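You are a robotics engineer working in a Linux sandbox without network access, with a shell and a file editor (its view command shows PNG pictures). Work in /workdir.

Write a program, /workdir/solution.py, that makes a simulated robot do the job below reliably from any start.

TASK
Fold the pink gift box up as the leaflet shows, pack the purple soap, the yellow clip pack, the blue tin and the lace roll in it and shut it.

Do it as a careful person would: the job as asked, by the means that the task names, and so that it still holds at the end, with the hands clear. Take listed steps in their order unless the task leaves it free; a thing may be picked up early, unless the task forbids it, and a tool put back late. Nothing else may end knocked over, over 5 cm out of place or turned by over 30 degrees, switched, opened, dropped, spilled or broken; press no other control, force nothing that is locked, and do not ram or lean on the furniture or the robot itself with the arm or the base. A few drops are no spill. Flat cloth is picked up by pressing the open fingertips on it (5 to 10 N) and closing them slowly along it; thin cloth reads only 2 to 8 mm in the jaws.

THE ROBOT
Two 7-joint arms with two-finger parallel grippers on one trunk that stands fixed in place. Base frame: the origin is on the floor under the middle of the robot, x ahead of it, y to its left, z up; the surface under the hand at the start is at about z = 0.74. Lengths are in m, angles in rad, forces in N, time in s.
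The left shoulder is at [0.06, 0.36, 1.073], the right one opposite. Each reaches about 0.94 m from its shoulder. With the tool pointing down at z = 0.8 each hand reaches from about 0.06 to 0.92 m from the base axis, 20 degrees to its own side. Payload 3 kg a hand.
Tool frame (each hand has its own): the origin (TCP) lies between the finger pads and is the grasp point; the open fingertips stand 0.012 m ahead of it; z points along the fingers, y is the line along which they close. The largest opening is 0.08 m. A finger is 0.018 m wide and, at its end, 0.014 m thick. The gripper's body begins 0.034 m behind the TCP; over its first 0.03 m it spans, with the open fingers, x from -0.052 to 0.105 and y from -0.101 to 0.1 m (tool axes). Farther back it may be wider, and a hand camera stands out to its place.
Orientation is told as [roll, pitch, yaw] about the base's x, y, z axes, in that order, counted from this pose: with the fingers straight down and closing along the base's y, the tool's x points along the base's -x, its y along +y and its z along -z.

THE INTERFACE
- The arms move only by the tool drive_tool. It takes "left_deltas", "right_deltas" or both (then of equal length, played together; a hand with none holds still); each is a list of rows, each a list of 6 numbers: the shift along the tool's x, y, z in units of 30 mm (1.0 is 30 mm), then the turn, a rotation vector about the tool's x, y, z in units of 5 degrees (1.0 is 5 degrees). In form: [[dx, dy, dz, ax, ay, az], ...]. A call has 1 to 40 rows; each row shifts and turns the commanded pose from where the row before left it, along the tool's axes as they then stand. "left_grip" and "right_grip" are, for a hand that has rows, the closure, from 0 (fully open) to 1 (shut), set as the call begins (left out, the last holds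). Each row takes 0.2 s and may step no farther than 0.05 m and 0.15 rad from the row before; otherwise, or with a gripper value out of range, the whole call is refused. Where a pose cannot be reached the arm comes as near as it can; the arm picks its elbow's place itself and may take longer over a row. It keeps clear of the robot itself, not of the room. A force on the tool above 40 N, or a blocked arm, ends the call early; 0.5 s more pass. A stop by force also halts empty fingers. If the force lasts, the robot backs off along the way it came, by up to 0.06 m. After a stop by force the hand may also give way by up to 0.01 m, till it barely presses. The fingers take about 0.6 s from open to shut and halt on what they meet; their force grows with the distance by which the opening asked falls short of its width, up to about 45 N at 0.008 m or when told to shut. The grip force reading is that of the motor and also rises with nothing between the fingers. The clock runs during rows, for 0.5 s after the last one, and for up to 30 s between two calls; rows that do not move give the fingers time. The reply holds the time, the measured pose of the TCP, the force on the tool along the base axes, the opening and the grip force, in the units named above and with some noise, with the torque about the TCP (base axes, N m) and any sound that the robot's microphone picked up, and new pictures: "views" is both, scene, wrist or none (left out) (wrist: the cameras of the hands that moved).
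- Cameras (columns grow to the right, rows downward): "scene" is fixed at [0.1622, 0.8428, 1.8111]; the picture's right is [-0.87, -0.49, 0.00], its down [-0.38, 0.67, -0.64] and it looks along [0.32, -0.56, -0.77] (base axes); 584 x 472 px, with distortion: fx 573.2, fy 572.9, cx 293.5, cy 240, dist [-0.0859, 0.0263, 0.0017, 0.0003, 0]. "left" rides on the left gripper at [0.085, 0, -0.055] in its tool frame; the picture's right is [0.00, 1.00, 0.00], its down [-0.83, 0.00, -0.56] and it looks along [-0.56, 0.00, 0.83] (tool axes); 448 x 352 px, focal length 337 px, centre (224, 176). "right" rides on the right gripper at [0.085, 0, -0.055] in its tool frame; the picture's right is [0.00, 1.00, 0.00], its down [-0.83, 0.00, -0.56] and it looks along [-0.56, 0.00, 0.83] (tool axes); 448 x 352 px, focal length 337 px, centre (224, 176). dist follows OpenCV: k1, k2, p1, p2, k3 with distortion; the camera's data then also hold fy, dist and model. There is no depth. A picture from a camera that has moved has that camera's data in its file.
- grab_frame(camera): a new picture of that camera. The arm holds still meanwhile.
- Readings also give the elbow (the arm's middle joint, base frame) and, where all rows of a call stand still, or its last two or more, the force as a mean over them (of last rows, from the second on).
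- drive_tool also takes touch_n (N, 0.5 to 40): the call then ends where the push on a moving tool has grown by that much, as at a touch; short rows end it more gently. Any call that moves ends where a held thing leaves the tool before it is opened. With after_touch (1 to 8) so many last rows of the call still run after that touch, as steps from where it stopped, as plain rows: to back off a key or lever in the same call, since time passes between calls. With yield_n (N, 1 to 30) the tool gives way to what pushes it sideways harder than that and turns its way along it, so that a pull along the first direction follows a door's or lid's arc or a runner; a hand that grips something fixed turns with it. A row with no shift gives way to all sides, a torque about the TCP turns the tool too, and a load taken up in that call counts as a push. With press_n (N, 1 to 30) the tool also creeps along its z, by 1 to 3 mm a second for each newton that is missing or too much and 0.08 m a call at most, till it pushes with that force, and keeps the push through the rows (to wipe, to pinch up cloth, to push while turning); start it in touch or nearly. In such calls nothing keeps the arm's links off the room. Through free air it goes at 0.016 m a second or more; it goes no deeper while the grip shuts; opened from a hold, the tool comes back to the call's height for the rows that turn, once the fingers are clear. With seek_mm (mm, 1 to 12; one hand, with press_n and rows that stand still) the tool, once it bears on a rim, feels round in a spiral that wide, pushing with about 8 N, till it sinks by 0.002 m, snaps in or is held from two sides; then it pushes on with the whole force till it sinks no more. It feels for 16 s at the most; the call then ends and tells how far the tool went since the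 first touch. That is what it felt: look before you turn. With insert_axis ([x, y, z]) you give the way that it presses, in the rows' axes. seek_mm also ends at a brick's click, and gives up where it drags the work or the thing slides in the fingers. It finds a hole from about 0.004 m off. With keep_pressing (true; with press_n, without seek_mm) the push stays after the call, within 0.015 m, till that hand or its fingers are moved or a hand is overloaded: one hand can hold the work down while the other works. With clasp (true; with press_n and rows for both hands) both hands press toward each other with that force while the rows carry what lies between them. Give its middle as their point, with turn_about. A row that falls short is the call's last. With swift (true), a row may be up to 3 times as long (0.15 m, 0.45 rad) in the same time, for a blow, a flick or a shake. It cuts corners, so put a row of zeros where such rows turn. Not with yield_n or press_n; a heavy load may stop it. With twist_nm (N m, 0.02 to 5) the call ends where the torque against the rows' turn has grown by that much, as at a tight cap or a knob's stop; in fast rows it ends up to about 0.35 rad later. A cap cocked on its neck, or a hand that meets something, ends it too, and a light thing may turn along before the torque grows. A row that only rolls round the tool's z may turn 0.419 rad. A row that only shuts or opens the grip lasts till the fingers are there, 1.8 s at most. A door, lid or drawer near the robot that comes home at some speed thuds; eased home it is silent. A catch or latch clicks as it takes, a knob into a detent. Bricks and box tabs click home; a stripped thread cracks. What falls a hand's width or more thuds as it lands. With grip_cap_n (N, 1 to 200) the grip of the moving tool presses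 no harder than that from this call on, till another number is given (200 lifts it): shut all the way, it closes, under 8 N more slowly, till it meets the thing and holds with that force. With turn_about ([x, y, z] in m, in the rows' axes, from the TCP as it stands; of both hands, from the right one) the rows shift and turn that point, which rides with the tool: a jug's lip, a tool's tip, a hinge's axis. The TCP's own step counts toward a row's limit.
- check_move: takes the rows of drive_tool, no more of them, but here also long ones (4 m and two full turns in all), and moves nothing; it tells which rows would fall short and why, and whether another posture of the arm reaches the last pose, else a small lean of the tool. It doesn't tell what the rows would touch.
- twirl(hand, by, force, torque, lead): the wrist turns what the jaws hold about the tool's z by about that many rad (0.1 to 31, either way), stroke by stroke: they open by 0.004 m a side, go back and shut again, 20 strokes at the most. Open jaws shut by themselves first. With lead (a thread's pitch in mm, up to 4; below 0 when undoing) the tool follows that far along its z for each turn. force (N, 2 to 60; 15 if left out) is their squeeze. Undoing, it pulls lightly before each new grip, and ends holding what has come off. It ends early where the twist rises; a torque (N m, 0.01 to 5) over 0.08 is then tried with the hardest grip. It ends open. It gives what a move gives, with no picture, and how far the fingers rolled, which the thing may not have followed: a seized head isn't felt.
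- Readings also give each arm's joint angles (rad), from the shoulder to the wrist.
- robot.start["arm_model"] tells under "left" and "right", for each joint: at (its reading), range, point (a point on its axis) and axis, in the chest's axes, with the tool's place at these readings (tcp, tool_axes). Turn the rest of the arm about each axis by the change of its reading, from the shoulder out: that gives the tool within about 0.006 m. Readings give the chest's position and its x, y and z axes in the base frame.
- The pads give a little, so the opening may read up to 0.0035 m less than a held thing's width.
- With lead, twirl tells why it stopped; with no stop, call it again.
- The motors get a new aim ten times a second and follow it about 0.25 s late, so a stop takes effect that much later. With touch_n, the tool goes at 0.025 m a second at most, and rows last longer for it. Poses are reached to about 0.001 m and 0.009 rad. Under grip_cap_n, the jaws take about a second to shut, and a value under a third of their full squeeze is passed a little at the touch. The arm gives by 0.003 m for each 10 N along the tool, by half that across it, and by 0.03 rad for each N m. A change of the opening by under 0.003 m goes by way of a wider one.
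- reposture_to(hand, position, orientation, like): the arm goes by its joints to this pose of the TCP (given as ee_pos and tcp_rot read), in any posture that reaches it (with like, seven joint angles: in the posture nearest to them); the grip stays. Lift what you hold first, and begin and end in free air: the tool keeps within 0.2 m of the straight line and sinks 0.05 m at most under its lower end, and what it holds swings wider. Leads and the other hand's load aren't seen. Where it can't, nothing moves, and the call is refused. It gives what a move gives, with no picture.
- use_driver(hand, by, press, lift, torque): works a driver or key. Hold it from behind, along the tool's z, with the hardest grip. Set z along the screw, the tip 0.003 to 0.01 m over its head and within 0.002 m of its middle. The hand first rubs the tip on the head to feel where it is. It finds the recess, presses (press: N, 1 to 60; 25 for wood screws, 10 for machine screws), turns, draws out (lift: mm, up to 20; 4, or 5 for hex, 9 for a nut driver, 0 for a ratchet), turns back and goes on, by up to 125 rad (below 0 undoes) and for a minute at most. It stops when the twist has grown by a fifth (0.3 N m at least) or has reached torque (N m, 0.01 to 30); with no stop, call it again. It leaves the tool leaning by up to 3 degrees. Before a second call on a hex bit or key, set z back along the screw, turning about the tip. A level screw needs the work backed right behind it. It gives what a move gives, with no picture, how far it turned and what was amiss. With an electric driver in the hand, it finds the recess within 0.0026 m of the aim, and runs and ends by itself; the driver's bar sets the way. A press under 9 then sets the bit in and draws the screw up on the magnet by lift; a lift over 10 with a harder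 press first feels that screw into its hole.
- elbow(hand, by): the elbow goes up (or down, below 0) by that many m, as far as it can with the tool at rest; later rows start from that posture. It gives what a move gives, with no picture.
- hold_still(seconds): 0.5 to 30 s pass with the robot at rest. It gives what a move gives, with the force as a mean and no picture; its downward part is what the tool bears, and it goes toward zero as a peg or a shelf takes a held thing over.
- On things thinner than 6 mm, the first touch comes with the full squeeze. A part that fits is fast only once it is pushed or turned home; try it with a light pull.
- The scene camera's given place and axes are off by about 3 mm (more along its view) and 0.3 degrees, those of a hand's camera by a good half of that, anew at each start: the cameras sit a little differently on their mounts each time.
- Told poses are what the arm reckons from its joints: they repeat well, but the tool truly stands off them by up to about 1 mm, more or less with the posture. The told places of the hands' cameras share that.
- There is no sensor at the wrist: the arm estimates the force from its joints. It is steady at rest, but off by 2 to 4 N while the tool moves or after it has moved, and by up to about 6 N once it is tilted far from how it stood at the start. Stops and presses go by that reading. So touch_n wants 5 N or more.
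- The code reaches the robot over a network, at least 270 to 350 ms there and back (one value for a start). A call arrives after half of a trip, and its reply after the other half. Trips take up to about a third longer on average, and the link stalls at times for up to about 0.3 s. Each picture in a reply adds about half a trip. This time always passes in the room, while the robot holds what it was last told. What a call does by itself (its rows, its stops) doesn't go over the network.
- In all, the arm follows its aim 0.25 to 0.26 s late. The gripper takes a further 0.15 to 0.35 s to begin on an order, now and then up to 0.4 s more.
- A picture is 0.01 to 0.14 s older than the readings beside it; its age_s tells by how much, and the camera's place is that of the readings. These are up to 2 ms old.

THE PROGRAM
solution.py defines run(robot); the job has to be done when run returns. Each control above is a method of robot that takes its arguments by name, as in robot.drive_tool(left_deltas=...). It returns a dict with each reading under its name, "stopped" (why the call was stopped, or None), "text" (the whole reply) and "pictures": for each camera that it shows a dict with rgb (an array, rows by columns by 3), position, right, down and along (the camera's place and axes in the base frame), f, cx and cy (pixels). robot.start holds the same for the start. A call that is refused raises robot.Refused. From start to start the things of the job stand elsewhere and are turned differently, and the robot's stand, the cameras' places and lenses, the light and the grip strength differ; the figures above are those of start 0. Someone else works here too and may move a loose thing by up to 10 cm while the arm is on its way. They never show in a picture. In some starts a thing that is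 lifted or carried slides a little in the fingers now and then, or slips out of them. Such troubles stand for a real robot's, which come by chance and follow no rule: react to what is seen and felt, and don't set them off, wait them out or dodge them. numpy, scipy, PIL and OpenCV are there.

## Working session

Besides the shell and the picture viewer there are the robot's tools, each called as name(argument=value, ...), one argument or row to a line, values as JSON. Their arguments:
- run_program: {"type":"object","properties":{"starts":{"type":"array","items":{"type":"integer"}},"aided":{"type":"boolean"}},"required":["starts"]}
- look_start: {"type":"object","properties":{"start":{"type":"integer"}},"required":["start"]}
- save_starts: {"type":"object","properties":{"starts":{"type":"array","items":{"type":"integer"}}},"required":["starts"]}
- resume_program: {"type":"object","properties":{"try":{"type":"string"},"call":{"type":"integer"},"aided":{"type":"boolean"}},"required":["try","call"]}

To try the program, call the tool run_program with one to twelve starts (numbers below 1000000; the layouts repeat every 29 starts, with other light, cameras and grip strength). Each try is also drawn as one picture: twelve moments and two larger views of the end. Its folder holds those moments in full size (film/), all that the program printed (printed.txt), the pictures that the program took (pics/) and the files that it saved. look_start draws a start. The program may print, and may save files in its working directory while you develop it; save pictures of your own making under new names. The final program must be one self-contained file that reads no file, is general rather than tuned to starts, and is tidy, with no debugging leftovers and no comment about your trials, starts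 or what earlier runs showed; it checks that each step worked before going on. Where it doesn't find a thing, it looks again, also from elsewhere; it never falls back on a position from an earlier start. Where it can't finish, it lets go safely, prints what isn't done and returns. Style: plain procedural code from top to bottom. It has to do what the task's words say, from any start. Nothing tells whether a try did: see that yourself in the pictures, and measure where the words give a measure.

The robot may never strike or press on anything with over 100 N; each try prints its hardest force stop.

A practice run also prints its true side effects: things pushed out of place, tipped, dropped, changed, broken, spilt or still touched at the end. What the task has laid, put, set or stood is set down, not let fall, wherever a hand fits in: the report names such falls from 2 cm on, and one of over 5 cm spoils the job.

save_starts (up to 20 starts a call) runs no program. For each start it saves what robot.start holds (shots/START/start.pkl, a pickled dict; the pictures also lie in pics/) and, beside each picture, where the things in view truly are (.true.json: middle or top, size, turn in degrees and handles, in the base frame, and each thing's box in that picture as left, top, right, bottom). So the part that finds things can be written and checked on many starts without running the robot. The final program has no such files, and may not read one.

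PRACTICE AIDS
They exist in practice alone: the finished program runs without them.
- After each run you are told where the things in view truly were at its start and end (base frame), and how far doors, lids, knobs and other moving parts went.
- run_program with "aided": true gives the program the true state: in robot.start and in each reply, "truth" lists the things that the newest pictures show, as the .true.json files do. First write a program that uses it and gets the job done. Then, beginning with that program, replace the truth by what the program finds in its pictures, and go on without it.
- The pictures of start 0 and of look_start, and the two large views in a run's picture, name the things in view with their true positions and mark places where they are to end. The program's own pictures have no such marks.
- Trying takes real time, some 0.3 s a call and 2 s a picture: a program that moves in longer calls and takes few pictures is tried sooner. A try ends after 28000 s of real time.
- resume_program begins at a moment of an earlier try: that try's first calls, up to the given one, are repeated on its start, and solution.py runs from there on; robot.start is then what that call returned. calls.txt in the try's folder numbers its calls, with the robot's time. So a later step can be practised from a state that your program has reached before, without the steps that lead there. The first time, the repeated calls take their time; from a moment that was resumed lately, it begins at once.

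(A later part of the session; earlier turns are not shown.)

```bash
cd /workdir && cat src/p3.py
```

```text
# ---------------------------------------------------------------- looking

def footprint():
    """Points round the outside of the box as it is folded now, in the box frame."""
    frames = panel_frames((0, 0, 0), state.angles)
    corners = np.vstack([apply(pose, outline(name, CARD / 2))[:, :2] for name, pose in frames.items()])
    hull = cv2.convexHull(corners.astype(np.float32))[:, 0]
    return np.vstack([np.linspace(a, b, int(np.linalg.norm(b - a) / 30) + 1, endpoint=False)
                      for a, b in zip(hull, np.roll(hull, -1, 0))])


def box_middle():
    rim = footprint()
    return apply(box_frame(), (*(rim.min(0) + rim.max(0)) / 2, 0))[:2]


def photograph(poses):
    """Pictures from these poses or, if the arms can't get there, from where they have stopped."""
    wide = {hand: 80 for hand in HANDS}
    for _ in range(2):
        try:
            travel(poses, rest=2, pictures=True, openings=wide)
            if not any(map(wound_up, HANDS)):
                return new_views()
            zero_drift()
            break
        except Trouble as trouble:
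            print("on the way to a look:", trouble)
            let_go()
            zero_drift()
    set_openings(wide, pictures=True)
    return new_views()


def facing_poses(x, y, height=220):
    """Both hands over the table, their cameras looking at (x, y) from either side."""
    x = np.clip(x, 400, 620)
    return {hand: tip(x, y + s * 170, TABLE_Z + height, -90 * s) for hand, s in SIDE_OF.items()}


def locate(views, choices=()):
    """Find the box and the angles of its creased panels in these pictures; False if they don't fit."""
    fit(views, reaches=(10, 6))
    if mismatch(views) > 0.015:
        search(views, state.place[2] + np.arange(-24, 25, 4))
        fit(views, reaches=(10, 6))
    scan(views, choices)
    fit(views, state.creased)
    for turns in (np.arange(-24, 25, 4), np.arange(-180, 180, 6)):
        if mismatch(views) > 0.025:
            search(views, state.place[2] + turns)
            fit(views, reaches=(10, 6))
            scan(views, choices)
            for name in state.creased:
                scan(views, [{name: angle} for angle in range(0, 121, 12)])
            fit(views, state.creased)
    return mismatch(views) < 0.04


def look(choices=()):
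    """Measure the box from above with both hands' cameras."""
    for height in (220, 300, 380, 240):
        middle = box_middle()
        found = locate(photograph(facing_poses(*middle, height)), choices)
        if found and np.linalg.norm(box_middle() - middle) < 50:
            return
    raise Unfinished("the box could not be made out")


def survey():
    """Find the table's edge, the board and the flat box, and learn how the cameras sit."""
    for x, y in ((540, 0), (480, -60), (600, 60), (540, 0)):
        views = photograph({"left": tip(x, 480 + y, 1140, -90), "right": tip(x, -300 + y / 2, 1090, 90, 12)})
        state.edge = find_table_edge(views)
        search(views, range(-180, 180, 5))
        fit(views)
        if mismatch(views) > 0.05 or not map_obstacles(views):
            continue
        x, y = box_middle()
        views += photograph(facing_poses(x, y))
        views += photograph({hand: tip(np.clip(x - 60, 370, 540), y + s * 150, TABLE_Z + 250)
                             for hand, s in SIDE_OF.items()})
        fit(views, calibrate=True)
        if max(mismatch([view]) for view in views[2:]) < 0.02:
            return
        state.mount = {hand: np.zeros(6) for hand in HANDS}
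    raise Unfinished("the flat box or the goods were not found")


# ---------------------------------------------------------------- where to work on the box

FEEL_DEPTH = 2.5


def go(paths, hold=0, feel=False, force=None, unless=bool, **options):
    """One move of a step: poses of the box frame for each hand, and the seconds to stay after it.

    With feel, the hand ends the move FEEL_DEPTH below a surface, and its later heights count from there.
    With force, it ends the move against something and is set to push so; its next move keeps that push.
    The move is left out if unless() is true when its turn comes.
    """
    paths = {hand: way if isinstance(way, list) else [way] for hand, way in paths.items()}
    return SimpleNamespace(paths=paths, hold=hold, feel=feel, force=force, unless=unless, options=options)


def excess(values):
    """By how much the greatest of each row of values is over 0."""
    return np.maximum(values, 0).max(-1)


def room_at(points):
    cells = (points[..., 1::-1] - MAP_CORNER[::-1]) / MAP_CELL
    return sample(state.room, np.clip(cells, 0, np.array(state.room.shape[::-1]) - 1))


def box_trouble(boxes, margin=0):
    """How badly the box would lie in these frames: near the board or the leaflet, or off the table."""
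    points = footprint() @ np.swapaxes(boxes[:, :2, :2], 1, 2) + boxes[:, None, :2, 3]
    return (2 * excess(state.margin + margin - room_at(points)) + 2 * excess(points[..., 0] - state.edge - TABLE_DEPTH)
            + excess(200 - points[..., 0]) + np.maximum(0, state.edge + 60 - boxes[:, 0, 3]))


def unit(vectors):
    return vectors / np.linalg.norm(vectors, axis=-1, keepdims=True)


def arm_shape(hand, poses):
    """An arm with its elbow up: its reach, the wrist's bend, and spheres (middle, radius) round wrist and forearm."""
    axis = poses[..., :3, 2]
    flange = poses[..., :3, 3] - 210 * axis
    arm = flange - shoulder(hand)
    outward = unit(arm - (arm * axis).sum(-1, keepdims=True) * axis)
    wrist, right = flange - 88 * outward, np.cross(axis, outward)
    arm = wrist - shoulder(hand)
    reach, ahead = np.linalg.norm(arm, axis=-1), unit(arm * (1, 1, 0))
    forearm = 12 + np.degrees(np.arcsin(-arm[..., 2] / reach) + np.arccos(np.clip((reach + 47500 / reach) / 786, -1, 1)))
    back = sin(forearm)[..., None] * (0, 0, 1) - cos(forearm)[..., None] * ahead
    bend = np.degrees(np.arctan2(-axis[..., 2], (axis * ahead).sum(-1))) - forearm
    spheres = [(flange - 40 * axis, 48), (flange + 40 * axis, 48), (wrist, 55), (wrist + 85 * right, 47),
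               (wrist + 70 * right + 90 * back, 45), (wrist + 15 * right + 190 * back, 58)]
    return SimpleNamespace(reach=reach, bend=bend, spheres=spheres)


def hand_trouble(hand, poses):
    """How badly a hand would do in each row of poses: out of reach, or near what it must not touch."""
    wrist, arm = poses[..., :3, 3] - 210 * poses[..., :3, 2], arm_shape(hand, poses)
    twist = np.abs(heading(hand, poses) - easy_heading(hand, poses))
    ends = np.array([(0, 103, -34), (0, -103, -34), (107, 0, -52), (0, 0, 12)], float)
    ends = ends @ np.swapaxes(poses[..., :3, :3], -1, -2) + poses[..., None, :3, 3]
    heights = ends[..., 2] - TABLE_Z
    beyond = (ends[..., 0] - 0.3 * heights).max(-1) - state.edge - TABLE_DEPTH
    crowding = np.max([(40 - room_at(ends[..., k, :])) * (heights[..., k] < 35) for k in range(4)], 0)
    return (excess(arm.reach - 675) + 0.02 * arm.reach.max(-1) - 12 + excess(260 - arm.reach) + excess(300 - wrist[..., 0])
            + 4 * excess(-25 - arm.bend) + 2 * excess(twist - 140) + 2 * excess(beyond) + 2 * excess(crowding))


def arms_gap(poses):
    """The gap between the arms at each pair of poses."""
    left, right = (arm_shape(hand, poses[hand]).spheres for hand in HANDS)
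    return np.min([np.linalg.norm(a - b, axis=-1) - size - more for a, size in left for b, more in right], 0)


def arms_trouble(poses):
    """How near the arms come to touching or crossing, in each row of pairs of poses."""
    wrists = {hand: (pose[..., :3, 3] - 230 * pose[..., :3, 2])[..., :2] for hand, pose in poses.items()}
    trouble = 2.5 * excess(28 - arms_gap(poses))
    for hand, other in (HANDS, HANDS[::-1]):
        arm, wrist = wrists[other] - shoulder(other)[:2], wrists[hand] - shoulder(other)[:2]
        part = (arm * wrist).sum(-1) / (arm * arm).sum(-1)
        aside = SIDE_OF[hand] * (arm[..., 0] * wrist[..., 1] - arm[..., 1] * wrist[..., 0]) / np.linalg.norm(arm, axis=-1)
        trouble = trouble + excess((175 - aside) * (part < 0.92))
    return trouble


def snapshots(moves):
    """The hands' poses at moments through a step, one for every few centimetres that a hand goes."""
    shots, now = [], {}
    for one in moves:
        for index in range(max(len(way) for way in one.paths.values())):
            now = dict(now, **{hand: way[index] for hand, way in one.paths.items() if index < len(way)})
            if not shots or max(np.abs((now[hand] - shots[-1][hand])[:3] * (100, 100, 100, 1)).max() for hand in now) > 35:
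                shots.append(now)
        if one.hold or one.force is not None:
            shots.append(now)
    return shots


def step_trouble(moves, boxes):
    """How badly these moves would go with the box in each of these frames."""
    shots = snapshots(moves)
    poses = {hand: boxes[:, None] @ np.array([shot[hand] for shot in shots]) for hand in shots[0]}
    total = sum(hand_trouble(hand, poses[hand]) for hand in poses)
    return total + arms_trouble(poses) if len(poses) == 2 else total


def rehearse(moves, place):
    """Whether the robot says that it could make these moves with the box at that place."""
    box = on_table(place)
    stages = [{hand: box @ shot[hand] if hand in shot else parked(hand) for hand in HANDS} for shot in snapshots(moves)]
    return can_follow(stages_to(stages[0])[1:] + stages[1:])


def troubles_at(places, ways, failures=()):
    """How badly each way of doing a step would go at each place; failures (way, place) count against."""
    table = np.array([step_trouble(moves, on_table(places)) for moves in ways])
    for number, place in failures:
        table[number] += 14 * (np.abs(places - place) < (30, 30, 15)).all(1)
    return table


def workable(ways, troubles, place, limit):
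    """The number of the best way that is under this limit of trouble and passes its rehearsal, or None."""
    return next((k for k in np.argsort(troubles) if troubles[k] < limit and rehearse(ways[k], place)), None)


def best_place(steps, failures):
    """The place that suits the first of these steps, and as far as can be the others too."""
    places = np.stack(np.meshgrid(state.edge + np.arange(60, 340, 12), np.arange(-40, 380, 20),
                                  np.arange(-130, -40, 10), indexing="ij"), -1).reshape(-1, 3)
    lying = box_trouble(on_table(places), 8)
    places, lying = places[lying < lying.min() + 25], lying[lying < lying.min() + 25]
    table = troubles_at(places, steps[0], failures)
    troubles = [table.min(0)] + [troubles_at(places, ways).min(0) for ways in steps[1:]]
    later = np.minimum(np.max(troubles, 0), 40) + 0.3 * np.minimum(np.mean(troubles, 0), 40)
    costs = 2 * (lying + troubles[0]) + later + 0.05 * np.abs(places[:, 2] + 90)
    first = places[costs.argmin()]
    for _ in range(10):
        best = costs.argmin()
        if workable(steps[0], table[:, best], places[best], troubles[0][best] + 10) is not None:
            return places[best]
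        costs += 1000 * (np.abs(places - places[best]) < (20, 30, 15)).all(1)
    return first


def side_grip(s, v, z, yaw=90, out=0):
    """The pose for pinching a raised side as it stands."""
    lean = turned_about((s * 91.5, 0, CARD / 2), (0, s * (90 - state.angles[NAME_OF[s] + " side"]), 0))
    return lean @ tip(s * (91.5 + out), v, z, yaw)


def carry_to(target):
    """Pinch a raised side, slide the box to an open spot, turn it there and slide it to the target."""
    rim = footprint()
    centre = (rim.min(0) + rim.max(0)) / 2
    start, end = (np.array([*apply(on_table(place), (*centre, 0))[:2], place[2]]) for place in (state.place, target))
    spots = [(x, y) for x in state.edge + np.arange(90, 340, 30) for y in np.arange(0, 460, 30)]
    routes, swing = [], wrap(end[2] - start[2])
    for turn in (swing, swing - 360 * np.sign(swing)):
        for spot in spots + [start[:2], end[:2]]:
            corners = [start, (*spot, start[2]), (*spot, start[2] + turn), (*end[:2], start[2] + turn)]
            routes.append(np.vstack([np.linspace(a, b, 12) for a, b in zip(corners, corners[1:])]))
    routes = np.array(routes)
    boxes = on_table(routes) @ frame((*-centre, 0))
    lying = box_trouble(boxes.reshape(-1, 4, 4)).reshape(boxes.shape[:2])
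    costs = 2 * lying.max(1) + lying.mean(1) + 0.02 * np.linalg.norm(np.diff(routes, axis=1), axis=2).sum(1)
    grips = [(hand, s, yaw) for hand in HANDS for s in NAME_OF if state.angles[NAME_OF[s] + " side"] > 55
             for yaw in ((90, 270) if state.angles["back wall"] < 15 else (90,))]
    if not grips:
        return
    costs = np.array([costs + 2 * hand_trouble(hand, boxes @ side_grip(s, 0, 28, yaw)) for hand, s, yaw in grips])
    which, route = np.unravel_index(costs.argmin(), costs.shape)
    hand, s, yaw = grips[which]
    grip = side_grip(s, 0, 28, yaw)
    perform([go({hand: side_grip(s, 0, 90, yaw)}, openings={hand: 40}), go({hand: grip}, step=20),
             go({hand: grip}, openings={hand: 0}, rest=4)], spots=routes[route])
    way = [box @ frame((0, 0, 1.5)) @ grip for box in boxes[route, [0, 11, *range(13, 24), 35]]]
    way = [pose for k, pose in enumerate(way) if k == 0 or not np.allclose(pose, way[k - 1])]
    try:
        drive({hand: way + [boxes[route, -1] @ grip]}, step=16, rest=1)
    finally:
        held = state.aim[hand] @ np.linalg.inv(grip)
        state.place = np.array([*held[:2, 3], np.degrees(np.arctan2(held[1, 0], held[0, 0]))])
    perform([go({hand: grip}, openings={hand: 30}, rest=2), go({hand: side_grip(s, 0, 80, yaw)}, step=20)], hover=False)


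def parked(hand, *spots):
    """A pose that faces the box, out of the way of the other hand's work on it and at these spots."""
    s = SIDE_OF[hand]
    y = s * (360 + max(s * spot[1] for spot in (box_middle(), *spots)))
    return tip(450, np.clip(y, -480, 640), TABLE_Z + 260, -90 * s, -12)


def perform(moves, hover=True, spots=()):
    """Play a step's moves; after the first, which only hovers, see that the box is still in its place."""
    if hover:
        zero_drift()
        first, moves = moves[0], moves[1:]
        poses = {hand: box_frame() @ first.paths[hand][0] if hand in first.paths else parked(hand, *spots)
                 for hand in HANDS}
        travel(poses, rest=2, pictures=True, **first.options)
        views, place = new_views(), state.place
        wrong = mismatch(views, sliver=15)
        fit(views, reaches=(8, 4), give=0.5)
        shift, state.place = np.linalg.norm((state.place - place) * (1, 1, 2)), place
        if shift > 4 + state.doubts or wrong > 0.035 * (1 + state.doubts):
            state.doubts += 1
            raise Trouble("the box is not where it was")
        state.doubts = 0
    level, push = {hand: np.zeros(3) for hand in HANDS}, {}
    for one in moves:
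        if one.unless():
            continue
        shifts = {hand: frame(level[hand] + push.pop(hand, 0)) for hand in one.paths}
        move({hand: [shifts[hand] @ pose for pose in way] for hand, way in one.paths.items()}, **one.options)
        for hand in one.paths:
            if one.feel:
                level[hand][2] = np.clip((tool_pose(hand) - state.aim[hand])[2, 3] - FEEL_DEPTH, -1, 1.5)
            if one.force is not None:
                push[hand] = bear(hand, one.force)
        if one.hold:
            wait(one.hold)


def choose_way(steps, failures=(), carrying=True):
    """The number of the way to do the first of these steps; the box is moved first if it lies badly for that."""
    ways = steps[0]
    troubles = troubles_at(state.place[None], ways, failures)[:, 0]
    number = workable(ways, troubles, state.place, 15 - box_trouble(box_frame()[None])[0])
    if number is None and carrying and max(state.angles["left side"], state.angles["right side"]) > 55:
        place = best_place(steps, failures)
        if np.abs(wrap(place[2] - state.place[2])) > 4 or np.linalg.norm(place[:2] - state.place[:2]) > 8:
            carry_to(place)
            look()
            troubles = troubles_at(state.place[None], ways, failures)[:, 0]
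    if number is None:
        number = workable(ways, troubles, state.place, 80)
    return troubles.argmin() if number is None else number


def attempt(name, steps, carrying=True):
    """Choose a way to do the first of these steps and play it; False if that broke off."""
    earlier = state.tried.setdefault(name, [])
    try:
        number = choose_way(steps, earlier, carrying)
        earlier.append((number, state.place))
        perform(steps[0][number])
        return True
    except Trouble as trouble:
        print(f"{name}: {trouble}")
        let_go()
        return False
```

```bash
cd /workdir && cat src/p2.py
```

```text
# ---------------------------------------------------------------- the card

CARD = 3.0
NAME_OF = {1: "right", -1: "left"}


def rectangle(u0, u1, v0, v1):
    return [(u0, v0), (u1, v0), (u1, v1), (u0, v1)]


def describe_panels():
    """For each panel: its parent, a point of its crease, the way it runs from there, its outline."""
    panels = {
        "base": (None, None, None, rectangle(-91.5, 91.5, -66.6, 66.6)),
        "front wall": ("base", (0, -66.7), (0, -1), rectangle(-93, 93, -115.7, -66.7)),
        "wall top": ("front wall", (0, -115.7), (0, -1), rectangle(-89, 89, -122.2, -115.7)),
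        "inner wall": ("wall top", (0, -122.2), (0, -1), [
            (86.5, -169), (89, -122.2), (-89, -122.2), (-86.5, -169), (-67, -169), (-67, -172),
            (-33, -172), (-33, -169), (33, -169), (33, -172), (67, -172), (67, -169)]),
        "back wall": ("base", (0, 66.6), (0, 1), rectangle(-91.5, 91.5, 66.6, 115.5)),
        "lid": ("back wall", (0, 115.5), (0, 1), rectangle(-88.2, 88.2, 115.5, 238.4)),
        "flap": ("lid", (0, 238.4), (0, 1), [(-82, 238.4), (82, 238.4), (71, 280), (-71, 280)]),
    }
    for s, name in NAME_OF.items():
        def placed(outline):
            return [(s * u, v) for u, v in outline[::s]]
        side = name + " side"
        panels[side] = ("base", (s * 91.5, 0), (s, 0), placed(rectangle(91.5, 141, -64, 64)))
        panels[name + " front ear"] = (side, (0, -63), (0, -1), placed(
            [(95, -123), (128, -123), (139, -102), (139, -63), (95, -63)]))
        panels[name + " back ear"] = (side, (0, 63), (0, 1), placed(
            [(95, 63), (139, 63), (139, 100), (128, 120), (95, 120)]))
        panels[name + " wing"] = ("lid", (s * 87.5, 0), (s, 0), placed(
            [(87.5, 120.3), (101.5, 127.5), (114.4, 141), (128.2, 167), (128.2, 217), (87.5, 232.3)]))
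    return panels


PANELS = describe_panels()


def panel_frames(place, angles):
    """Where each panel is, in the base frame."""
    frames = {}
    for name, (parent, crease, way, _) in PANELS.items():
        if parent is None:
            frames[name] = on_table(place)
        else:
            axis = np.array([way[1], -way[0], 0.0])
            frames[name] = frames[parent] @ turned_about((*crease, CARD / 2), axis * angles[name])
    return frames


def outline(name, z, spacing=None):
    """A panel's corners at that height, or points along its edges with their outward normals."""
    corners = np.array([(u, v, z) for u, v in PANELS[name][3]], float)
    if spacing is None:
        return corners
    points, normals = [], []
    for a, b in zip(corners, np.roll(corners, -1, 0)):
        length = np.linalg.norm(b - a)
        count = max(1, int(length / spacing))
        points += [a + (b - a) * (k + 0.5) / count for k in range(count)]
        normals += [np.cross(b - a, (0, 0, 1)) / length] * count
    return np.array(points), np.array(normals)


EDGE_POINTS = {(name, z): outline(name, z, 4.0) for name in PANELS for z in (0.0, CARD)}


# ---------------------------------------------------------------- pictures

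HAND_BLOCKS = [((-22, 22), (-103, 103), (-110, -32)), ((-54, 107), (-22, 22), (-97, -43)),
               ((-75, 75), (-90, 90), (-330, -105))]
LOAD_BLOCK = ((-38, 38), (-38, 38), (-5, 23))


def block_corners(block):
    return np.array([(x, y, z) for x in block[0] for y in block[1] for z in block[2]], float)


def camera(view, mount=None):
    mount = state.mount[view.hand] if mount is None else mount
    return view.told @ frame(mount[:3], mount[3:])


def pixels(view, points, eye=None):
    eye = camera(view) if eye is None else eye
    seen = (points - eye[:3, 3]) @ eye[:3, :3]
    return view.focal * seen[..., :2] / np.maximum(seen[..., 2:], 5) + view.centre


def on_plane(view, spots, z):
    """Where the rays through these pixels meet the level plane z over the table."""
    eye = camera(view)
    rays = np.insert((spots - view.centre) / view.focal, 2, 1, axis=-1) @ eye[:3, :3].T
    return eye[:3, 3] + rays * (TABLE_Z + z - eye[2, 3]) / np.minimum(rays[..., 2:], -0.01)


def fill(image, spots, value):
    cv2.fillPoly(image, [np.round(np.clip(spots, -4000, 4000) * 16).astype(np.int32)], value, shift=4)


def sample(image, spots):
    """The image's values at these pixels, 0 outside it."""
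    return cv2.remap(image, spots.astype(np.float32), None, cv2.INTER_LINEAR, borderValue=0)


def make_view(hand, picture):
    """A hand camera's picture with its geometry, its colours and the part the hands leave free."""
    told = frame(np.array(picture["position"]) * 1000)
    told[:3, :3] = np.column_stack([picture["right"], picture["down"], picture["along"]])
    view = SimpleNamespace(hand=hand, told=told, focal=picture["f"],
                           centre=np.array([picture["cx"], picture["cy"]]) - 0.5)
    rgb = cv2.GaussianBlur(picture["rgb"].astype(np.float32), (0, 0), 0.6)
    if hand not in state.white:
        state.white[hand] = table_colour(rgb)
    view.rgb = rgb / state.white[hand]
    red, green, blue = np.moveaxis(view.rgb, 2, 0)
    view.tint = red + 0.7 * blue - 1.7 * green
    view.pink = np.clip(((view.tint - 3) / (green + 10) - 0.08) / 0.2, 0, 1) * (blue < 1.1 * red + 2)
    view.free = np.ones(red.shape, np.uint8)
    for owner in HANDS:
        gap = opening(owner) / 2
        blocks = [((-12, 10), (s * (gap - 3), s * (gap + 27)), (-45, 13)) for s in (-1, 1)]
        blocks += [LOAD_BLOCK] * state.pinching[owner]
        for block in blocks + (HAND_BLOCKS if owner != hand else []):
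            corners = apply(tool_pose(owner), block_corners(block))
            if ((corners - told[:3, 3]) @ told[:3, 2]).min() > 5:
                fill(view.free, cv2.convexHull(pixels(view, corners).astype(np.float32))[:, 0], 0)
    grid = np.stack(np.meshgrid(np.arange(red.shape[1]), np.arange(red.shape[0])), -1)
    view.rays = np.insert((grid - view.centre) / view.focal, 2, 1, axis=-1).astype(np.float32)
    view.ground = on_plane(view, grid, 0)
    return view


def table_colour(rgb):
    """The commonest hue among a picture's bright pixels, as factors on red, green and blue."""
    bright = rgb[rgb[..., 1] > 0.6 * np.percentile(rgb[..., 1], 90)] + 1
    hues = np.log(bright / bright[:, 1:2])
    counts, reds, blues = np.histogram2d(hues[:, 0], hues[:, 2], 50, [(-0.3, 0.3)] * 2)
    i, j = np.unravel_index(cv2.GaussianBlur(counts, (0, 0), 1.5).argmax(), counts.shape)
    near = np.abs(hues - (reds[i], 0, blues[j])).max(1) < 0.06
    return np.exp(np.median(hues[near], 0)).astype(np.float32)


def new_views():
    return [make_view(hand, picture) for hand, picture in state.reply["pictures"].items() if hand in HANDS]


MAP_CORNER, MAP_CELL = (100, -560), 4.0


def plan_grid(cell):
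    """Points that cover the table, rows along x and columns along y."""
    xs, ys = np.arange(MAP_CORNER[0], 1000, cell), np.arange(MAP_CORNER[1], 800, cell)
    return np.stack(np.meshgrid(xs, ys, indexing="ij"), -1)


def from_above(view, image, grid, z=0.0):
    points = np.concatenate([grid, np.full(grid.shape[:2] + (1,), TABLE_Z + z)], -1)
    return sample(image.astype(np.float32), pixels(view, points))


def plain_background(view):
    """The pixels behind which there is only the table, so that pink there is the box."""
    x, y = view.ground[..., 0], view.ground[..., 1]
    return (x > state.edge + 3) & (x < state.edge + TABLE_DEPTH + 10) & (y > -340) & (y < 750)


# ---------------------------------------------------------------- finding the box

BACKGROUND, CUT_EDGE = -1, -2


def draw(view, place, angles):
    """For each pixel the number of the panel whose pink face shows there, and each panel's face."""
    into_camera = np.linalg.inv(camera(view))
    labels = np.full(view.free.shape, BACKGROUND, np.int16)
    nearness = np.zeros(view.free.shape, np.float32)
    shown = {}
    for number, (name, pose) in enumerate(panel_frames(place, angles).items()):
        low, high = (apply(into_camera @ pose, outline(name, z)) for z in (0.0, CARD))
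        shown[name] = CARD if (high[0] - low[0]) @ high[0] < 0 else 0.0
        faces = [(number, high), (number, low[::-1])]
        faces += [(CUT_EDGE, np.array([low[k - 1], low[k], high[k], high[k - 1]])) for k in range(len(low))]
        for label, corners in faces:
            (ax, ay, az), (bx, by, bz) = corners[1] - corners[0], corners[2] - corners[1]
            normal = np.array([ay * bz - az * by, az * bx - ax * bz, ax * by - ay * bx])
            if normal @ corners[0] > -1e-6 or corners[:, 2].max() < 5:
                continue
            spots = view.focal * corners[:, :2] / np.maximum(corners[:, 2:], 5) + view.centre
            left, top = np.maximum(spots.min(0), 0).astype(int)
            right, bottom = np.maximum(spots.max(0) + 2, 0).astype(int)
            window = np.s_[top:bottom, left:right]
            inside = np.zeros(labels[window].shape, np.uint8)
            if inside.size:
                fill(inside, spots - (left, top), 1)
                near = view.rays[window] @ (normal / (normal @ corners[0])).astype(np.float32)
                near *= 1.002 if label >= 0 else 1.0
                front = (inside > 0) & (near > nearness[window])
                nearness[window][front] = near[front]
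                labels[window][front] = label
    return labels, shown


def known_pixels(view, labels):
    """The pixels whose colour the drawing can tell."""
    known = (view.free > 0) & (plain_background(view) | (labels != BACKGROUND))
    if state.packing:
        corners = apply(box_frame(), block_corners(((-88, 88), (-58, 66), (3, 30))))
        inside = np.zeros(labels.shape, np.uint8)
        fill(inside, cv2.convexHull(pixels(view, corners).astype(np.float32))[:, 0], 1)
        known &= (inside == 0) | (labels < 0) | (view.pink > 0.5)
    return known


def agreement(views, place, angles):
    """Pink pixels that the box so drawn explains, less those it wrongly claims."""
    total = 0.0
    for view in views:
        labels = draw(view, place, angles)[0]
        gain = np.where(plain_background(view), 2 * view.pink - 1, view.pink - 1) * view.free
        total += gain[labels >= 0].sum()
    return total


def mismatch(views, sliver=5):
    """The share of the box's picture that disagrees with its drawing, slivers of so many pixels aside."""
    wrong = area = 0
    for view in views:
        labels = draw(view, state.place, state.angles)[0]
        known = known_pixels(view, labels)
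        differs = (known & (np.abs((labels >= 0) - view.pink) > 0.7)).astype(np.uint8)
        wrong += cv2.morphologyEx(differs, cv2.MORPH_OPEN, np.ones((sliver, sliver), np.uint8)).sum()
        area += (known & (labels >= 0)).sum()
    return wrong / (area + 3000)


def edge_matches(view, reach):
    """For points on the panels' outlines, the nearby pixel where the pink ends."""
    labels, shown = draw(view, state.place, state.angles)
    known = known_pixels(view, labels)
    bare = (known & (labels < 0)).astype(np.float32)
    offsets = np.arange(-reach - 2, reach + 2.1, 0.5)
    matches = []
    for number, (name, pose) in enumerate(panel_frames(state.place, state.angles).items()):
        points, outward = EDGE_POINTS[name, shown[name]]
        spots = pixels(view, apply(pose, points))
        along = pixels(view, apply(pose, points + np.cross(outward, (0, 0, 1)))) - spots
        across = pixels(view, apply(pose, points + outward)) - spots
        normals = along[:, ::-1] * (1, -1) / (np.linalg.norm(along, axis=1, keepdims=True) + 1e-9)
        normals *= np.sign((normals * across).sum(1))[:, None]
        line = spots[:, None] + offsets[:, None] * normals[:, None]
        face = (known & (labels == number)).astype(np.float32)
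        good = sample(face, (spots - 2 * normals)[:, None])[:, 0] > 0.7
        good &= sample(bare, (spots + 1.5 * normals)[:, None])[:, 0] > 0.5
        good &= sample(view.free.astype(np.float32), line).min(1) > 0.9
        tint, pink = sample(view.tint, line), sample(view.pink, line)
        fall = (tint[:, 2:-6] - tint[:, 6:-2]) / (np.abs(tint[:, :-8]) + 3) * (pink[:, :-8] > 0.5)
        best = (fall * (1 - 0.3 * np.abs(offsets[4:-4]) / reach))[:, 1:-1].argmax(1) + 1
        before, peak, after = (fall[np.arange(len(best)), best + k] for k in (-1, 0, 1))
        fine = np.clip((before - after) / np.minimum(before - 2 * peak + after, -1e-3) / 2, -1, 1)
        found = spots + (offsets[4:-4][best] + fine / 2)[:, None] * normals
        good &= peak > 0.25
        if good.any():
            matches.append((name, points[good], normals[good], found[good]))
    return matches


def fit(views, loose=(), calibrate=False, reaches=(10, 6, 4, 3), give=20.0):
    """Refine the box's place, the angles named and, if asked, the cameras' mounts."""
    def unpack(values):
        angles = dict(state.angles, **dict(zip(loose, values[3:])))
        mounts = dict(zip(HANDS, values[-12:].reshape(2, 6))) if calibrate else state.mount
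        return values[:3], angles, mounts

    def errors(values):
        place, angles, mounts = unpack(values)
        frames = panel_frames(place, angles)
        parts = [np.zeros(0)]
        for view, found in zip(views, matches):
            eye = camera(view, mounts[view.hand])
            parts += [((pixels(view, apply(frames[name], points), eye) - spots) * normals).sum(1)
                      for name, points, normals, spots in found]
        return np.concatenate(parts)

    values = np.array([*state.place, *(state.angles[name] for name in loose)], float)
    prior, doubt = values.copy(), [give, give, give / 2] + [3] * len(loose)
    if calibrate:
        values = np.concatenate([values] + [state.mount[hand] for hand in HANDS])
        prior = np.append(prior, np.zeros(12))
        doubt += [0.4, 0.4, 0.4, 0.04, 0.04, 0.04] * 2
    stiffness = 1 / np.array(doubt) ** 2
    for reach in reaches:
        matches = [edge_matches(view, reach) for view in views]
        now = errors(values)
        slopes = np.column_stack([(errors(values + 0.05 * one) - now) / 0.05 for one in np.eye(len(values))])
        change = np.zeros(len(values))
        for scale in (reach, reach / 2, reach / 4, reach / 4):
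            weights = 1 / (1 + ((now + slopes @ change) / scale) ** 2) ** 2
            change = np.linalg.solve(slopes.T * weights @ slopes + np.diag(stiffness),
                                     stiffness * (prior - values) - slopes.T * weights @ now)
        values = values + change
        values[3:3 + len(loose)] = np.maximum(values[3:3 + len(loose)], -1)
        state.place, state.angles, state.mount = unpack(values)


def search(views, yaws, half=95):
    """Put the box where its shadow from each camera best covers the pink, among these yaws."""
    grid = plan_grid(MAP_CELL)
    gains = [from_above(view, np.where(plain_background(view), 2 * view.pink - 1, view.pink - 1) * view.free, grid)
             for view in views]
    best = -np.inf
    for yaw in yaws:
        frames = panel_frames((*state.place[:2], yaw), state.angles)
        score = 0
        for view, gain in zip(views, gains):
            eye, shadow = camera(view)[:3, 3], np.zeros((2 * half + 1,) * 2, np.float32)
            for name, pose in frames.items():
                rays = apply(pose, outline(name, CARD / 2)) - eye
                ground = eye + rays * (TABLE_Z - eye[2]) / np.minimum(rays[:, 2:], -20)
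                fill(shadow, (ground[:, 1::-1] - state.place[1::-1]) / MAP_CELL + half, 1)
            score = score + cv2.filter2D(gain, -1, shadow, borderType=cv2.BORDER_CONSTANT)
        if score.max() > best:
            best, place = score.max(), (*grid[np.unravel_index(score.argmax(), score.shape)], yaw)
    state.place = np.array(place, float)


def scan(views, choices):
    """Take the set of angles, among these and the present ones, that agrees best with the pictures."""
    options = [state.angles] + [dict(state.angles, **choice) for choice in choices]
    state.angles = max(options, key=lambda angles: agreement(views, state.place, angles))


def find_table_edge(views):
    """The x at which the dark floor gives way to the table."""
    grid = plan_grid(2.0)
    rise, count = 0, 0
    for view in views:
        light = from_above(view, np.log(view.rgb[..., 1] + 15), grid)
        free = from_above(view, view.free, grid) > 0.9
        both = free[6:] & free[:-6]
        rise = rise + (np.clip(light[6:] - light[:-6], -0.6, 0.6) * both).sum(1)
        count = count + both.sum(1)
    rise = cv2.GaussianBlur(rise / (count + 60), (0, 0), 2.0).ravel()
    return grid[3 + rise[:230].argmax(), 0, 0]


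# ---------------------------------------------------------------- finding the goods

def good_kind(width, length, height, slot, zone):
    """Its size, its place in the box, where it lies lengthwise along u, and the room that it may take there."""
    return SimpleNamespace(width=width, length=length, height=height, round=width == length, slot=slot, zone=zone)


GOODS = {"purple soap": good_kind(44, 66, 18, (42, 36), ((-2, 9), (85, 65))),
         "yellow clip pack": good_kind(40, 70, 17, (-42, 38), ((-85, 9), (85, 65))),
         "blue tin": good_kind(48, 48, 18, (35, -18), ((7, -47), (85, 65))),
         "lace roll": good_kind(48, 48, 18, (-35, -18), ((-85, -47), (85, 65)))}
BOARD_TOP = 8.0
CORE_RADIUS = 5.5


def circle(radius, z, count=24):
    angles = np.arange(count) * 360 / count
    return np.column_stack([radius * cos(angles), radius * sin(angles), np.full(count, z)])


def good_rim(name, z, inset=0):
    width, length = GOODS[name].width, GOODS[name].length
    if GOODS[name].round:
        return circle(width / 2 - inset, z)
    return block_corners(((inset - width / 2, width / 2 - inset), (inset - length / 2, length / 2 - inset), (z,)))


def colour_masks(view):
    """Which pixels show each good's colour and the board's; the lace roll is known by its tan core.

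    Glare makes a colour paler, but leaves its hue.
    """
    hue, saturation, value = np.moveaxis(cv2.cvtColor(view.rgb, cv2.COLOR_RGB2HSV), 2, 0)

    def coloured(low, high, least):
        return (hue > low) & (hue < high) & (saturation > least + 3 / (value + 1))

    return {"purple soap": coloured(245, 290, 0.12), "blue tin": coloured(205, 242, 0.12),
            "yellow clip pack": coloured(41, 70, 0.16) | coloured(28, 70, 0.58),
            "lace roll": coloured(12, 50, 0.12), "board": coloured(22, 50, 0.18), "white": ~coloured(-1, 361, 0.13)}


def share(view, mask, points):
    """The share of these points that the mask covers in the picture."""
    return sample(mask.astype(np.float32), pixels(view, points)[None]).mean()


def in_box(spot):
    """A spot of the table in the box frame, and whether it is between the walls."""
    u, v, _ = apply(np.linalg.inv(box_frame()), (*spot[:2], TABLE_Z))
    return np.array([u, v]), abs(u) < 90 and abs(v) < 64


def fit_good(name, view, hull, level):
    """The place (x, y, yaw) of a good whose top, and maybe its sides, span this hull, and the misfit."""
    height = level + GOODS[name].height
    if name == "lace roll":
        top = solid = circle(CORE_RADIUS, height)
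    else:
        top = good_rim(name, height - 0.5, 0.8)
        solid = np.vstack([top, good_rim(name, level + 1, 0.8)])
    ways = circle(1, 0)[:, :2].T
    seen = (hull @ ways).max(0) + 0.5

    def errors(place):
        least, most = ((pixels(view, apply(on_table(place), points)) @ ways).max(0) for points in (top, solid))
        return seen - np.clip(seen, least, most)

    spot = on_plane(view, (hull.min(0) + hull.max(0)) / 2, height)
    best = min((least_squares(errors, (*spot[:2], yaw), loss="soft_l1", max_nfev=15) for yaw in (1, 61, 121)),
               key=lambda result: result.cost)
    return best.x, np.sqrt((best.fun ** 2).mean()) * np.linalg.norm(spot - camera(view)[:3, 3]) / view.focal


def sight(name, view):
    """Where a good lies flat in this picture: its place and the height of what it lies on, or None."""
    masks, height = colour_masks(view), GOODS[name].height
    mask = cv2.morphologyEx((masks[name] & (view.rgb.max(2) > 20)).astype(np.uint8), cv2.MORPH_OPEN, np.ones((3, 3)))
    count, parts = cv2.connectedComponents(cv2.dilate(mask, np.ones((5, 5) if name == "lace roll" else (11, 11))))
    clear = cv2.erode(view.free, np.ones((3, 3)), borderValue=0) > 0
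    found = []
    for number in range(1, count):
        blob = (parts == number) & (mask > 0)
        if blob.sum() < 30 or not clear[blob].all():
            continue
        hull = cv2.convexHull(np.argwhere(blob)[:, ::-1].astype(np.float32))[:, 0]
        spot = on_plane(view, (hull.min(0) + hull.max(0)) / 2, height + 4)
        if not state.edge < spot[0] < state.edge + TABLE_DEPTH + 10:
            continue
        pale = masks["white"] & (view.rgb[..., 2] > 1.3 * np.median(view.rgb[..., 2][blob]))
        if name == "lace roll" and share(view, pale, spot + circle(15, 0)) < 0.85:
            continue
        on_board = share(view, masks["board"], spot + circle(38, -height)) > 0.25
        level = CARD if in_box(spot)[1] else BOARD_TOP * on_board
        place, misfit = fit_good(name, view, hull, level)
        if misfit < 3.2:
            found.append((misfit, SimpleNamespace(place=place, level=level)))
    return min(found, key=lambda one: one[0])[1] if found else None


def map_obstacles(views):
    """Note how far each spot of the table is from the board and the goods; False if none is seen."""
    grid = plan_grid(MAP_CELL)
    taken = np.zeros(grid.shape[:2], np.uint8)
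    for view in views:
        masks = [mask for name, mask in colour_masks(view).items() if name not in ("lace roll", "white")]
        coloured = np.any(masks, 0) & (view.rgb.max(2) > 45) & (view.free > 0)
        taken |= from_above(view, coloured, grid, 10) > 0.5
    taken &= (grid[..., 0] > state.edge) & (grid[..., 0] < state.edge + TABLE_DEPTH + 10)
    taken = cv2.morphologyEx(taken, cv2.MORPH_OPEN, np.ones((3, 3), np.uint8))
    parts = cv2.findContours(taken, cv2.RETR_EXTERNAL, cv2.CHAIN_APPROX_SIMPLE)[0]
    for part in parts:
        cv2.fillConvexPoly(taken, cv2.convexHull(part), 1)
    if taken.sum() * MAP_CELL ** 2 < 20000:
        return False
    state.board = grid[taken > 0].mean(0)
    state.room = MAP_CELL * (cv2.distanceTransform(1 - taken, cv2.DIST_L2, 5)
                             - cv2.distanceTransform(taken, cv2.DIST_L2, 5))
    return True
```

run_program(
  starts=[120,121,122,123,124,125,126,127,128,129,130,131],
  aided=false,
)

```text
start 120: the program ran to its end; ended at 1153 s after 385 calls; force stops 0; side effects: none; picture: runs/092_start120/film.png
truly, at the start (base frame, m): pink gift box middle [0.569, 0.196, 0.741], turned 84.0 degrees; purple soap middle [0.542, -0.148, 0.757], turned 39.0 degrees; pink gift box inside top [0.568, 0.196, 0.743], turned 84.0 degrees; yellow clip pack middle [0.607, -0.096, 0.756], turned 39.0 degrees; blue tin middle [0.665, -0.166, 0.757], turned 39.0 degrees; lace roll middle [0.599, -0.219, 0.757], turned 39.0 degrees; pink gift box back wall middle [0.479, 0.205, 0.741], turned to -0.0 degrees (shut 90.0, open 0.0); pink gift box left back ear middle [0.468, 0.089, 0.741], turned to 0.0 degrees (shut 90.0, open 0.0); pink gift box left side middle [0.558, 0.08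, 0.741], turned to 0.0 degrees (shut 90.0, open 0.0); board of goods middle [0.602, -0.155, 0.744], turned 39.0 degrees; pink gift box lid middle [0.393, 0.213, 0.741], turned to -0.0 degrees (shut 90.0, open 0.0); pink gift box left lid wing middle [0.38, 0.109, 0.741], turned to 0.0 degrees (shut 90.0, open 0.0); pink gift box front wall middle [0.66, 0.187, 0.741], turned to -0.0 degrees (shut 90.0, open 0.0); pink gift box left front ear middle [0.65, 0.072, 0.741], turned to -0.0 degrees (shut 90.0, open 0.0); pink gift box wall top middle [0.688, 0.185, 0.741], turned to -0.0 degrees (shut 90.0, open 0.0); pink gift box right back ear middle [0.49, 0.32, 0.741], turned to 0.0 degrees (shut 90.0, open 0.0)
truly, at the end (base frame, m): pink gift box middle [0.467, 0.084, 0.741], turned -71.0 degrees; pink gift box left lid wing middle [0.441, 0.168, 0.772], turned to 87.8 degrees (shut 90.0, open 0.0); pink gift box right lid wing middle [0.497, 0.002, 0.772], turned to 87.9 degrees (shut 90.0, open 0.0); pink gift box left side middle [0.438, 0.171, 0.766], turned to 89.4 degrees (shut 90.0, open 0.0); pink gift box right side middle [0.496, -0.003, 0.766], turned to 90.0 degrees (shut 90.0, open 0.0); pink gift box left back ear middle [0.506, 0.165, 0.766], turned to 90.0 degrees (shut 90.0, open 0.0); pink gift box right front ear middle [0.427, 0.005, 0.766], turned to 89.6 degrees (shut 90.0, open 0.0); pink gift box wall top middle [0.407, 0.064, 0.791], turned to 82.7 degrees (shut 90.0, open 0.0); pink gift box lid middle [0.472, 0.086, 0.791], turned to 90.2 degrees (shut 90.0, open 0.0); pink gift box lid flap middle [0.418, 0.067, 0.771], turned to 102.7 degrees (shut 90.0, open 0.0); pink gift box inner wall middle [0.41, 0.065, 0.767], turned to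 96.3 degrees (shut 90.0, open 0.0); pink gift box front wall middle [0.404, 0.063, 0.766], turned to 89.5 degrees (shut 90.0, open 0.0); pink gift box back wall middle [0.53, 0.105, 0.766], turned to 89.8 degrees (shut 90.0, open 0.0); board of goods middle [0.602, -0.155, 0.744], turned 39.0 degrees; box leaflet middle [0.867, 0.135, 0.873], turned -94.0 degrees
truly, parts that move: pink gift box back wall turns from 90 (shut) to 0 (open) degrees: -0 at the start, -0.5 to 90.5 on the way, 89.8 at the end; pink gift box left back ear turns from 90 (shut) to 0 (open) degrees: 0 at the start, -2.1 to 152.2 on the way, 90 at the end; pink gift box left side turns from 90 (shut) to 0 (open) degrees: 0 at the start, 0 to 135.4 on the way, 89.4 at the end; pink gift box lid turns from 90 (shut) to 0 (open) degrees: -0 at the start, -0.1 to 90.2 on the way, 90.2 at the end; pink gift box left lid wing turns from 90 (shut) to 0 (open) degrees: 0 at the start, 0 to 97 on the way, 87.8 at the end; pink gift box front wall turns from 90 (shut) to 0 (open) degrees: -0 at the start, -0 to 90.6 on the way, 89.5 at the end; pink gift box left front ear turns from 90 (shut) to 0 (open) degrees: -0 at the start, -2.1 to 151.7 on the way, 89.6 at the end; pink gift box wall top turns from 90 (shut) to 0 (open) degrees: -0 at the start, -0 to 98 on the way, 82.7 at the end
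on the way to a look: the left arm fell short
The box is folded, packed and shut.

start 121: the program ran to its end; ended at 1080 s after 360 calls; force stops 0; side effects: none; picture: runs/092_start121/film.png
truly, at the start (base frame, m): pink gift box middle [0.618, 0.111, 0.741], turned -26.0 degrees; purple soap middle [0.67, -0.258, 0.757], turned 108.0 degrees; pink gift box inside top [0.619, 0.112, 0.743], turned -26.0 degrees; yellow clip pack middle [0.644, -0.178, 0.756], turned 108.0 degrees; blue tin middle [0.731, -0.15, 0.757], turned 108.0 degrees; lace roll middle [0.756, -0.23, 0.757], turned 108.0 degrees; pink gift box left side middle [0.513, 0.161, 0.741], turned to 0.0 degrees (shut 90.0, open 0.0); pink gift box left front ear middle [0.473, 0.078, 0.741], turned to -0.0 degrees (shut 90.0, open 0.0); pink gift box front wall middle [0.578, 0.029, 0.741], turned to -0.0 degrees (shut 90.0, open 0.0); pink gift box wall top middle [0.566, 0.003, 0.741], turned to -0.0 degrees (shut 90.0, open 0.0); pink gift box left back ear middle [0.553, 0.243, 0.741], turned to 0.0 degrees (shut 90.0, open 0.0); pink gift box inner wall middle [0.554, -0.021, 0.741], turned to -0.0 degrees (shut 90.0, open 0.0); pink gift box back wall middle [0.657, 0.193, 0.741], turned to -0.0 degrees (shut 90.0, open 0.0); pink gift box right side middle [0.723, 0.061, 0.741], turned to 0.0 degrees (shut 90.0, open 0.0); pink gift box right front ear middle [0.682, -0.023, 0.741], turned to -0.0 degrees (shut 90.0, open 0.0); pink gift box left lid wing middle [0.601, 0.319, 0.741], turned to 0.0 degrees (shut 90.0, open 0.0)
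truly, at the end (base frame, m): pink gift box middle [0.482, 0.081, 0.741], turned -70.0 degrees; pink gift box left lid wing middle [0.453, 0.164, 0.772], turned to 87.7 degrees (shut 90.0, open 0.0); pink gift box right lid wing middle [0.514, 0.0, 0.772], turned to 87.8 degrees (shut 90.0, open 0.0); pink gift box left side middle [0.45, 0.167, 0.766], turned to 89.2 degrees (shut 90.0, open 0.0); pink gift box right side middle [0.514, -0.005, 0.766], turned to 89.5 degrees (shut 90.0, open 0.0); pink gift box left back ear middle [0.519, 0.164, 0.766], turned to 89.8 degrees (shut 90.0, open 0.0); pink gift box right front ear middle [0.444, 0.001, 0.766], turned to 89.6 degrees (shut 90.0, open 0.0); pink gift box wall top middle [0.422, 0.059, 0.791], turned to 82.5 degrees (shut 90.0, open 0.0); pink gift box lid middle [0.486, 0.083, 0.79], turned to 90.0 degrees (shut 90.0, open 0.0); pink gift box lid flap middle [0.433, 0.063, 0.77], turned to 101.8 degrees (shut 90.0, open 0.0); pink gift box inner wall middle [0.426, 0.06, 0.767], turned to 96.6 degrees (shut 90.0, open 0.0); pink gift box back wall middle [0.544, 0.105, 0.766], turned to 90.4 degrees (shut 90.0, open 0.0); pink gift box front wall middle [0.419, 0.058, 0.766], turned to 89.5 degrees (shut 90.0, open 0.0); board of goods middle [0.698, -0.205, 0.744], turned 108.0 degrees
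truly, parts that move: pink gift box left side turns from 90 (shut) to 0 (open) degrees: 0 at the start, 0 to 134.4 on the way, 89.2 at the end; pink gift box left front ear turns from 90 (shut) to 0 (open) degrees: -0 at the start, -0.5 to 151.6 on the way, 89.6 at the end; pink gift box front wall turns from 90 (shut) to 0 (open) degrees: -0 at the start, -0.3 to 90.5 on the way, 89.5 at the end; pink gift box wall top turns from 90 (shut) to 0 (open) degrees: -0 at the start, -0 to 98.2 on the way, 82.5 at the end; pink gift box left back ear turns from 90 (shut) to 0 (open) degrees: 0 at the start, -0.5 to 150.2 on the way, 89.8 at the end; pink gift box inner wall turns from 90 (shut) to 0 (open) degrees: -0 at the start, -0 to 108.4 on the way, 96.6 at the end; pink gift box back wall turns from 90 (shut) to 0 (open) degrees: -0 at the start, -0.7 to 90.5 on the way, 90.4 at the end; pink gift box right side turns from 90 (shut) to 0 (open) degrees: 0 at the start, 0 to 136.3 on the way, 89.5 at the end
The box is folded, packed and shut.

start 122: the program ran to its end; ended at 1114 s after 367 calls; force stops 0; side effects: none; picture: runs/092_start122/film.png
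truly, at the start (base frame, m): pink gift box middle [0.417, 0.019, 0.741], turned -61.0 degrees; purple soap middle [0.442, -0.229, 0.757], turned -53.0 degrees; pink gift box inside top [0.418, 0.02, 0.743], turned -61.0 degrees; yellow clip pack middle [0.493, -0.296, 0.756], turned -53.0 degrees; blue tin middle [0.42, -0.351, 0.757], turned -53.0 degrees; lace roll middle [0.369, -0.283, 0.757], turned -53.0 degrees; pink gift box right lid wing middle [0.625, 0.013, 0.741], turned to 0.0 degrees (shut 90.0, open 0.0); pink gift box right back ear middle [0.552, -0.039, 0.741], turned to 0.0 degrees (shut 90.0, open 0.0); pink gift box lid middle [0.572, 0.104, 0.741], turned to -0.0 degrees (shut 90.0, open 0.0); pink gift box back wall middle [0.497, 0.063, 0.741], turned to -0.0 degrees (shut 90.0, open 0.0); pink gift box lid flap middle [0.644, 0.143, 0.741], turned to 0.0 degrees (shut 90.0, open 0.0); pink gift box right side middle [0.472, -0.083, 0.741], turned to 0.0 degrees (shut 90.0, open 0.0); pink gift box left lid wing middle [0.525, 0.198, 0.741], turned to 0.0 degrees (shut 90.0, open 0.0); box leaflet middle [0.873, 0.019, 0.873], turned -93.0 degrees; pink gift box left back ear middle [0.441, 0.165, 0.741], turned to 0.0 degrees (shut 90.0, open 0.0); pink gift box left side middle [0.361, 0.121, 0.741], turned to 0.0 degrees (shut 90.0, open 0.0)
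truly, at the end (base frame, m): pink gift box middle [0.455, 0.084, 0.741], turned -71.0 degrees; pink gift box left lid wing middle [0.429, 0.168, 0.772], turned to 87.7 degrees (shut 90.0, open 0.0); pink gift box right lid wing middle [0.486, 0.002, 0.772], turned to 87.8 degrees (shut 90.0, open 0.0); pink gift box right side middle [0.485, -0.002, 0.766], turned to 89.6 degrees (shut 90.0, open 0.0); pink gift box left side middle [0.426, 0.171, 0.766], turned to 89.3 degrees (shut 90.0, open 0.0); pink gift box right front ear middle [0.415, 0.005, 0.766], turned to 89.6 degrees (shut 90.0, open 0.0); pink gift box left back ear middle [0.495, 0.166, 0.766], turned to 89.6 degrees (shut 90.0, open 0.0); pink gift box wall top middle [0.395, 0.064, 0.791], turned to 83.0 degrees (shut 90.0, open 0.0); pink gift box lid middle [0.46, 0.086, 0.79], turned to 90.6 degrees (shut 90.0, open 0.0); pink gift box lid flap middle [0.406, 0.068, 0.77], turned to 102.3 degrees (shut 90.0, open 0.0); pink gift box inner wall middle [0.399, 0.065, 0.767], turned to 96.1 degrees (shut 90.0, open 0.0); pink gift box front wall middle [0.392, 0.063, 0.766], turned to 89.5 degrees (shut 90.0, open 0.0); pink gift box back wall middle [0.518, 0.106, 0.766], turned to 89.7 degrees (shut 90.0, open 0.0); board of goods middle [0.433, -0.288, 0.744], turned -53.0 degrees; box leaflet middle [0.873, 0.019, 0.873], turned -93.0 degrees
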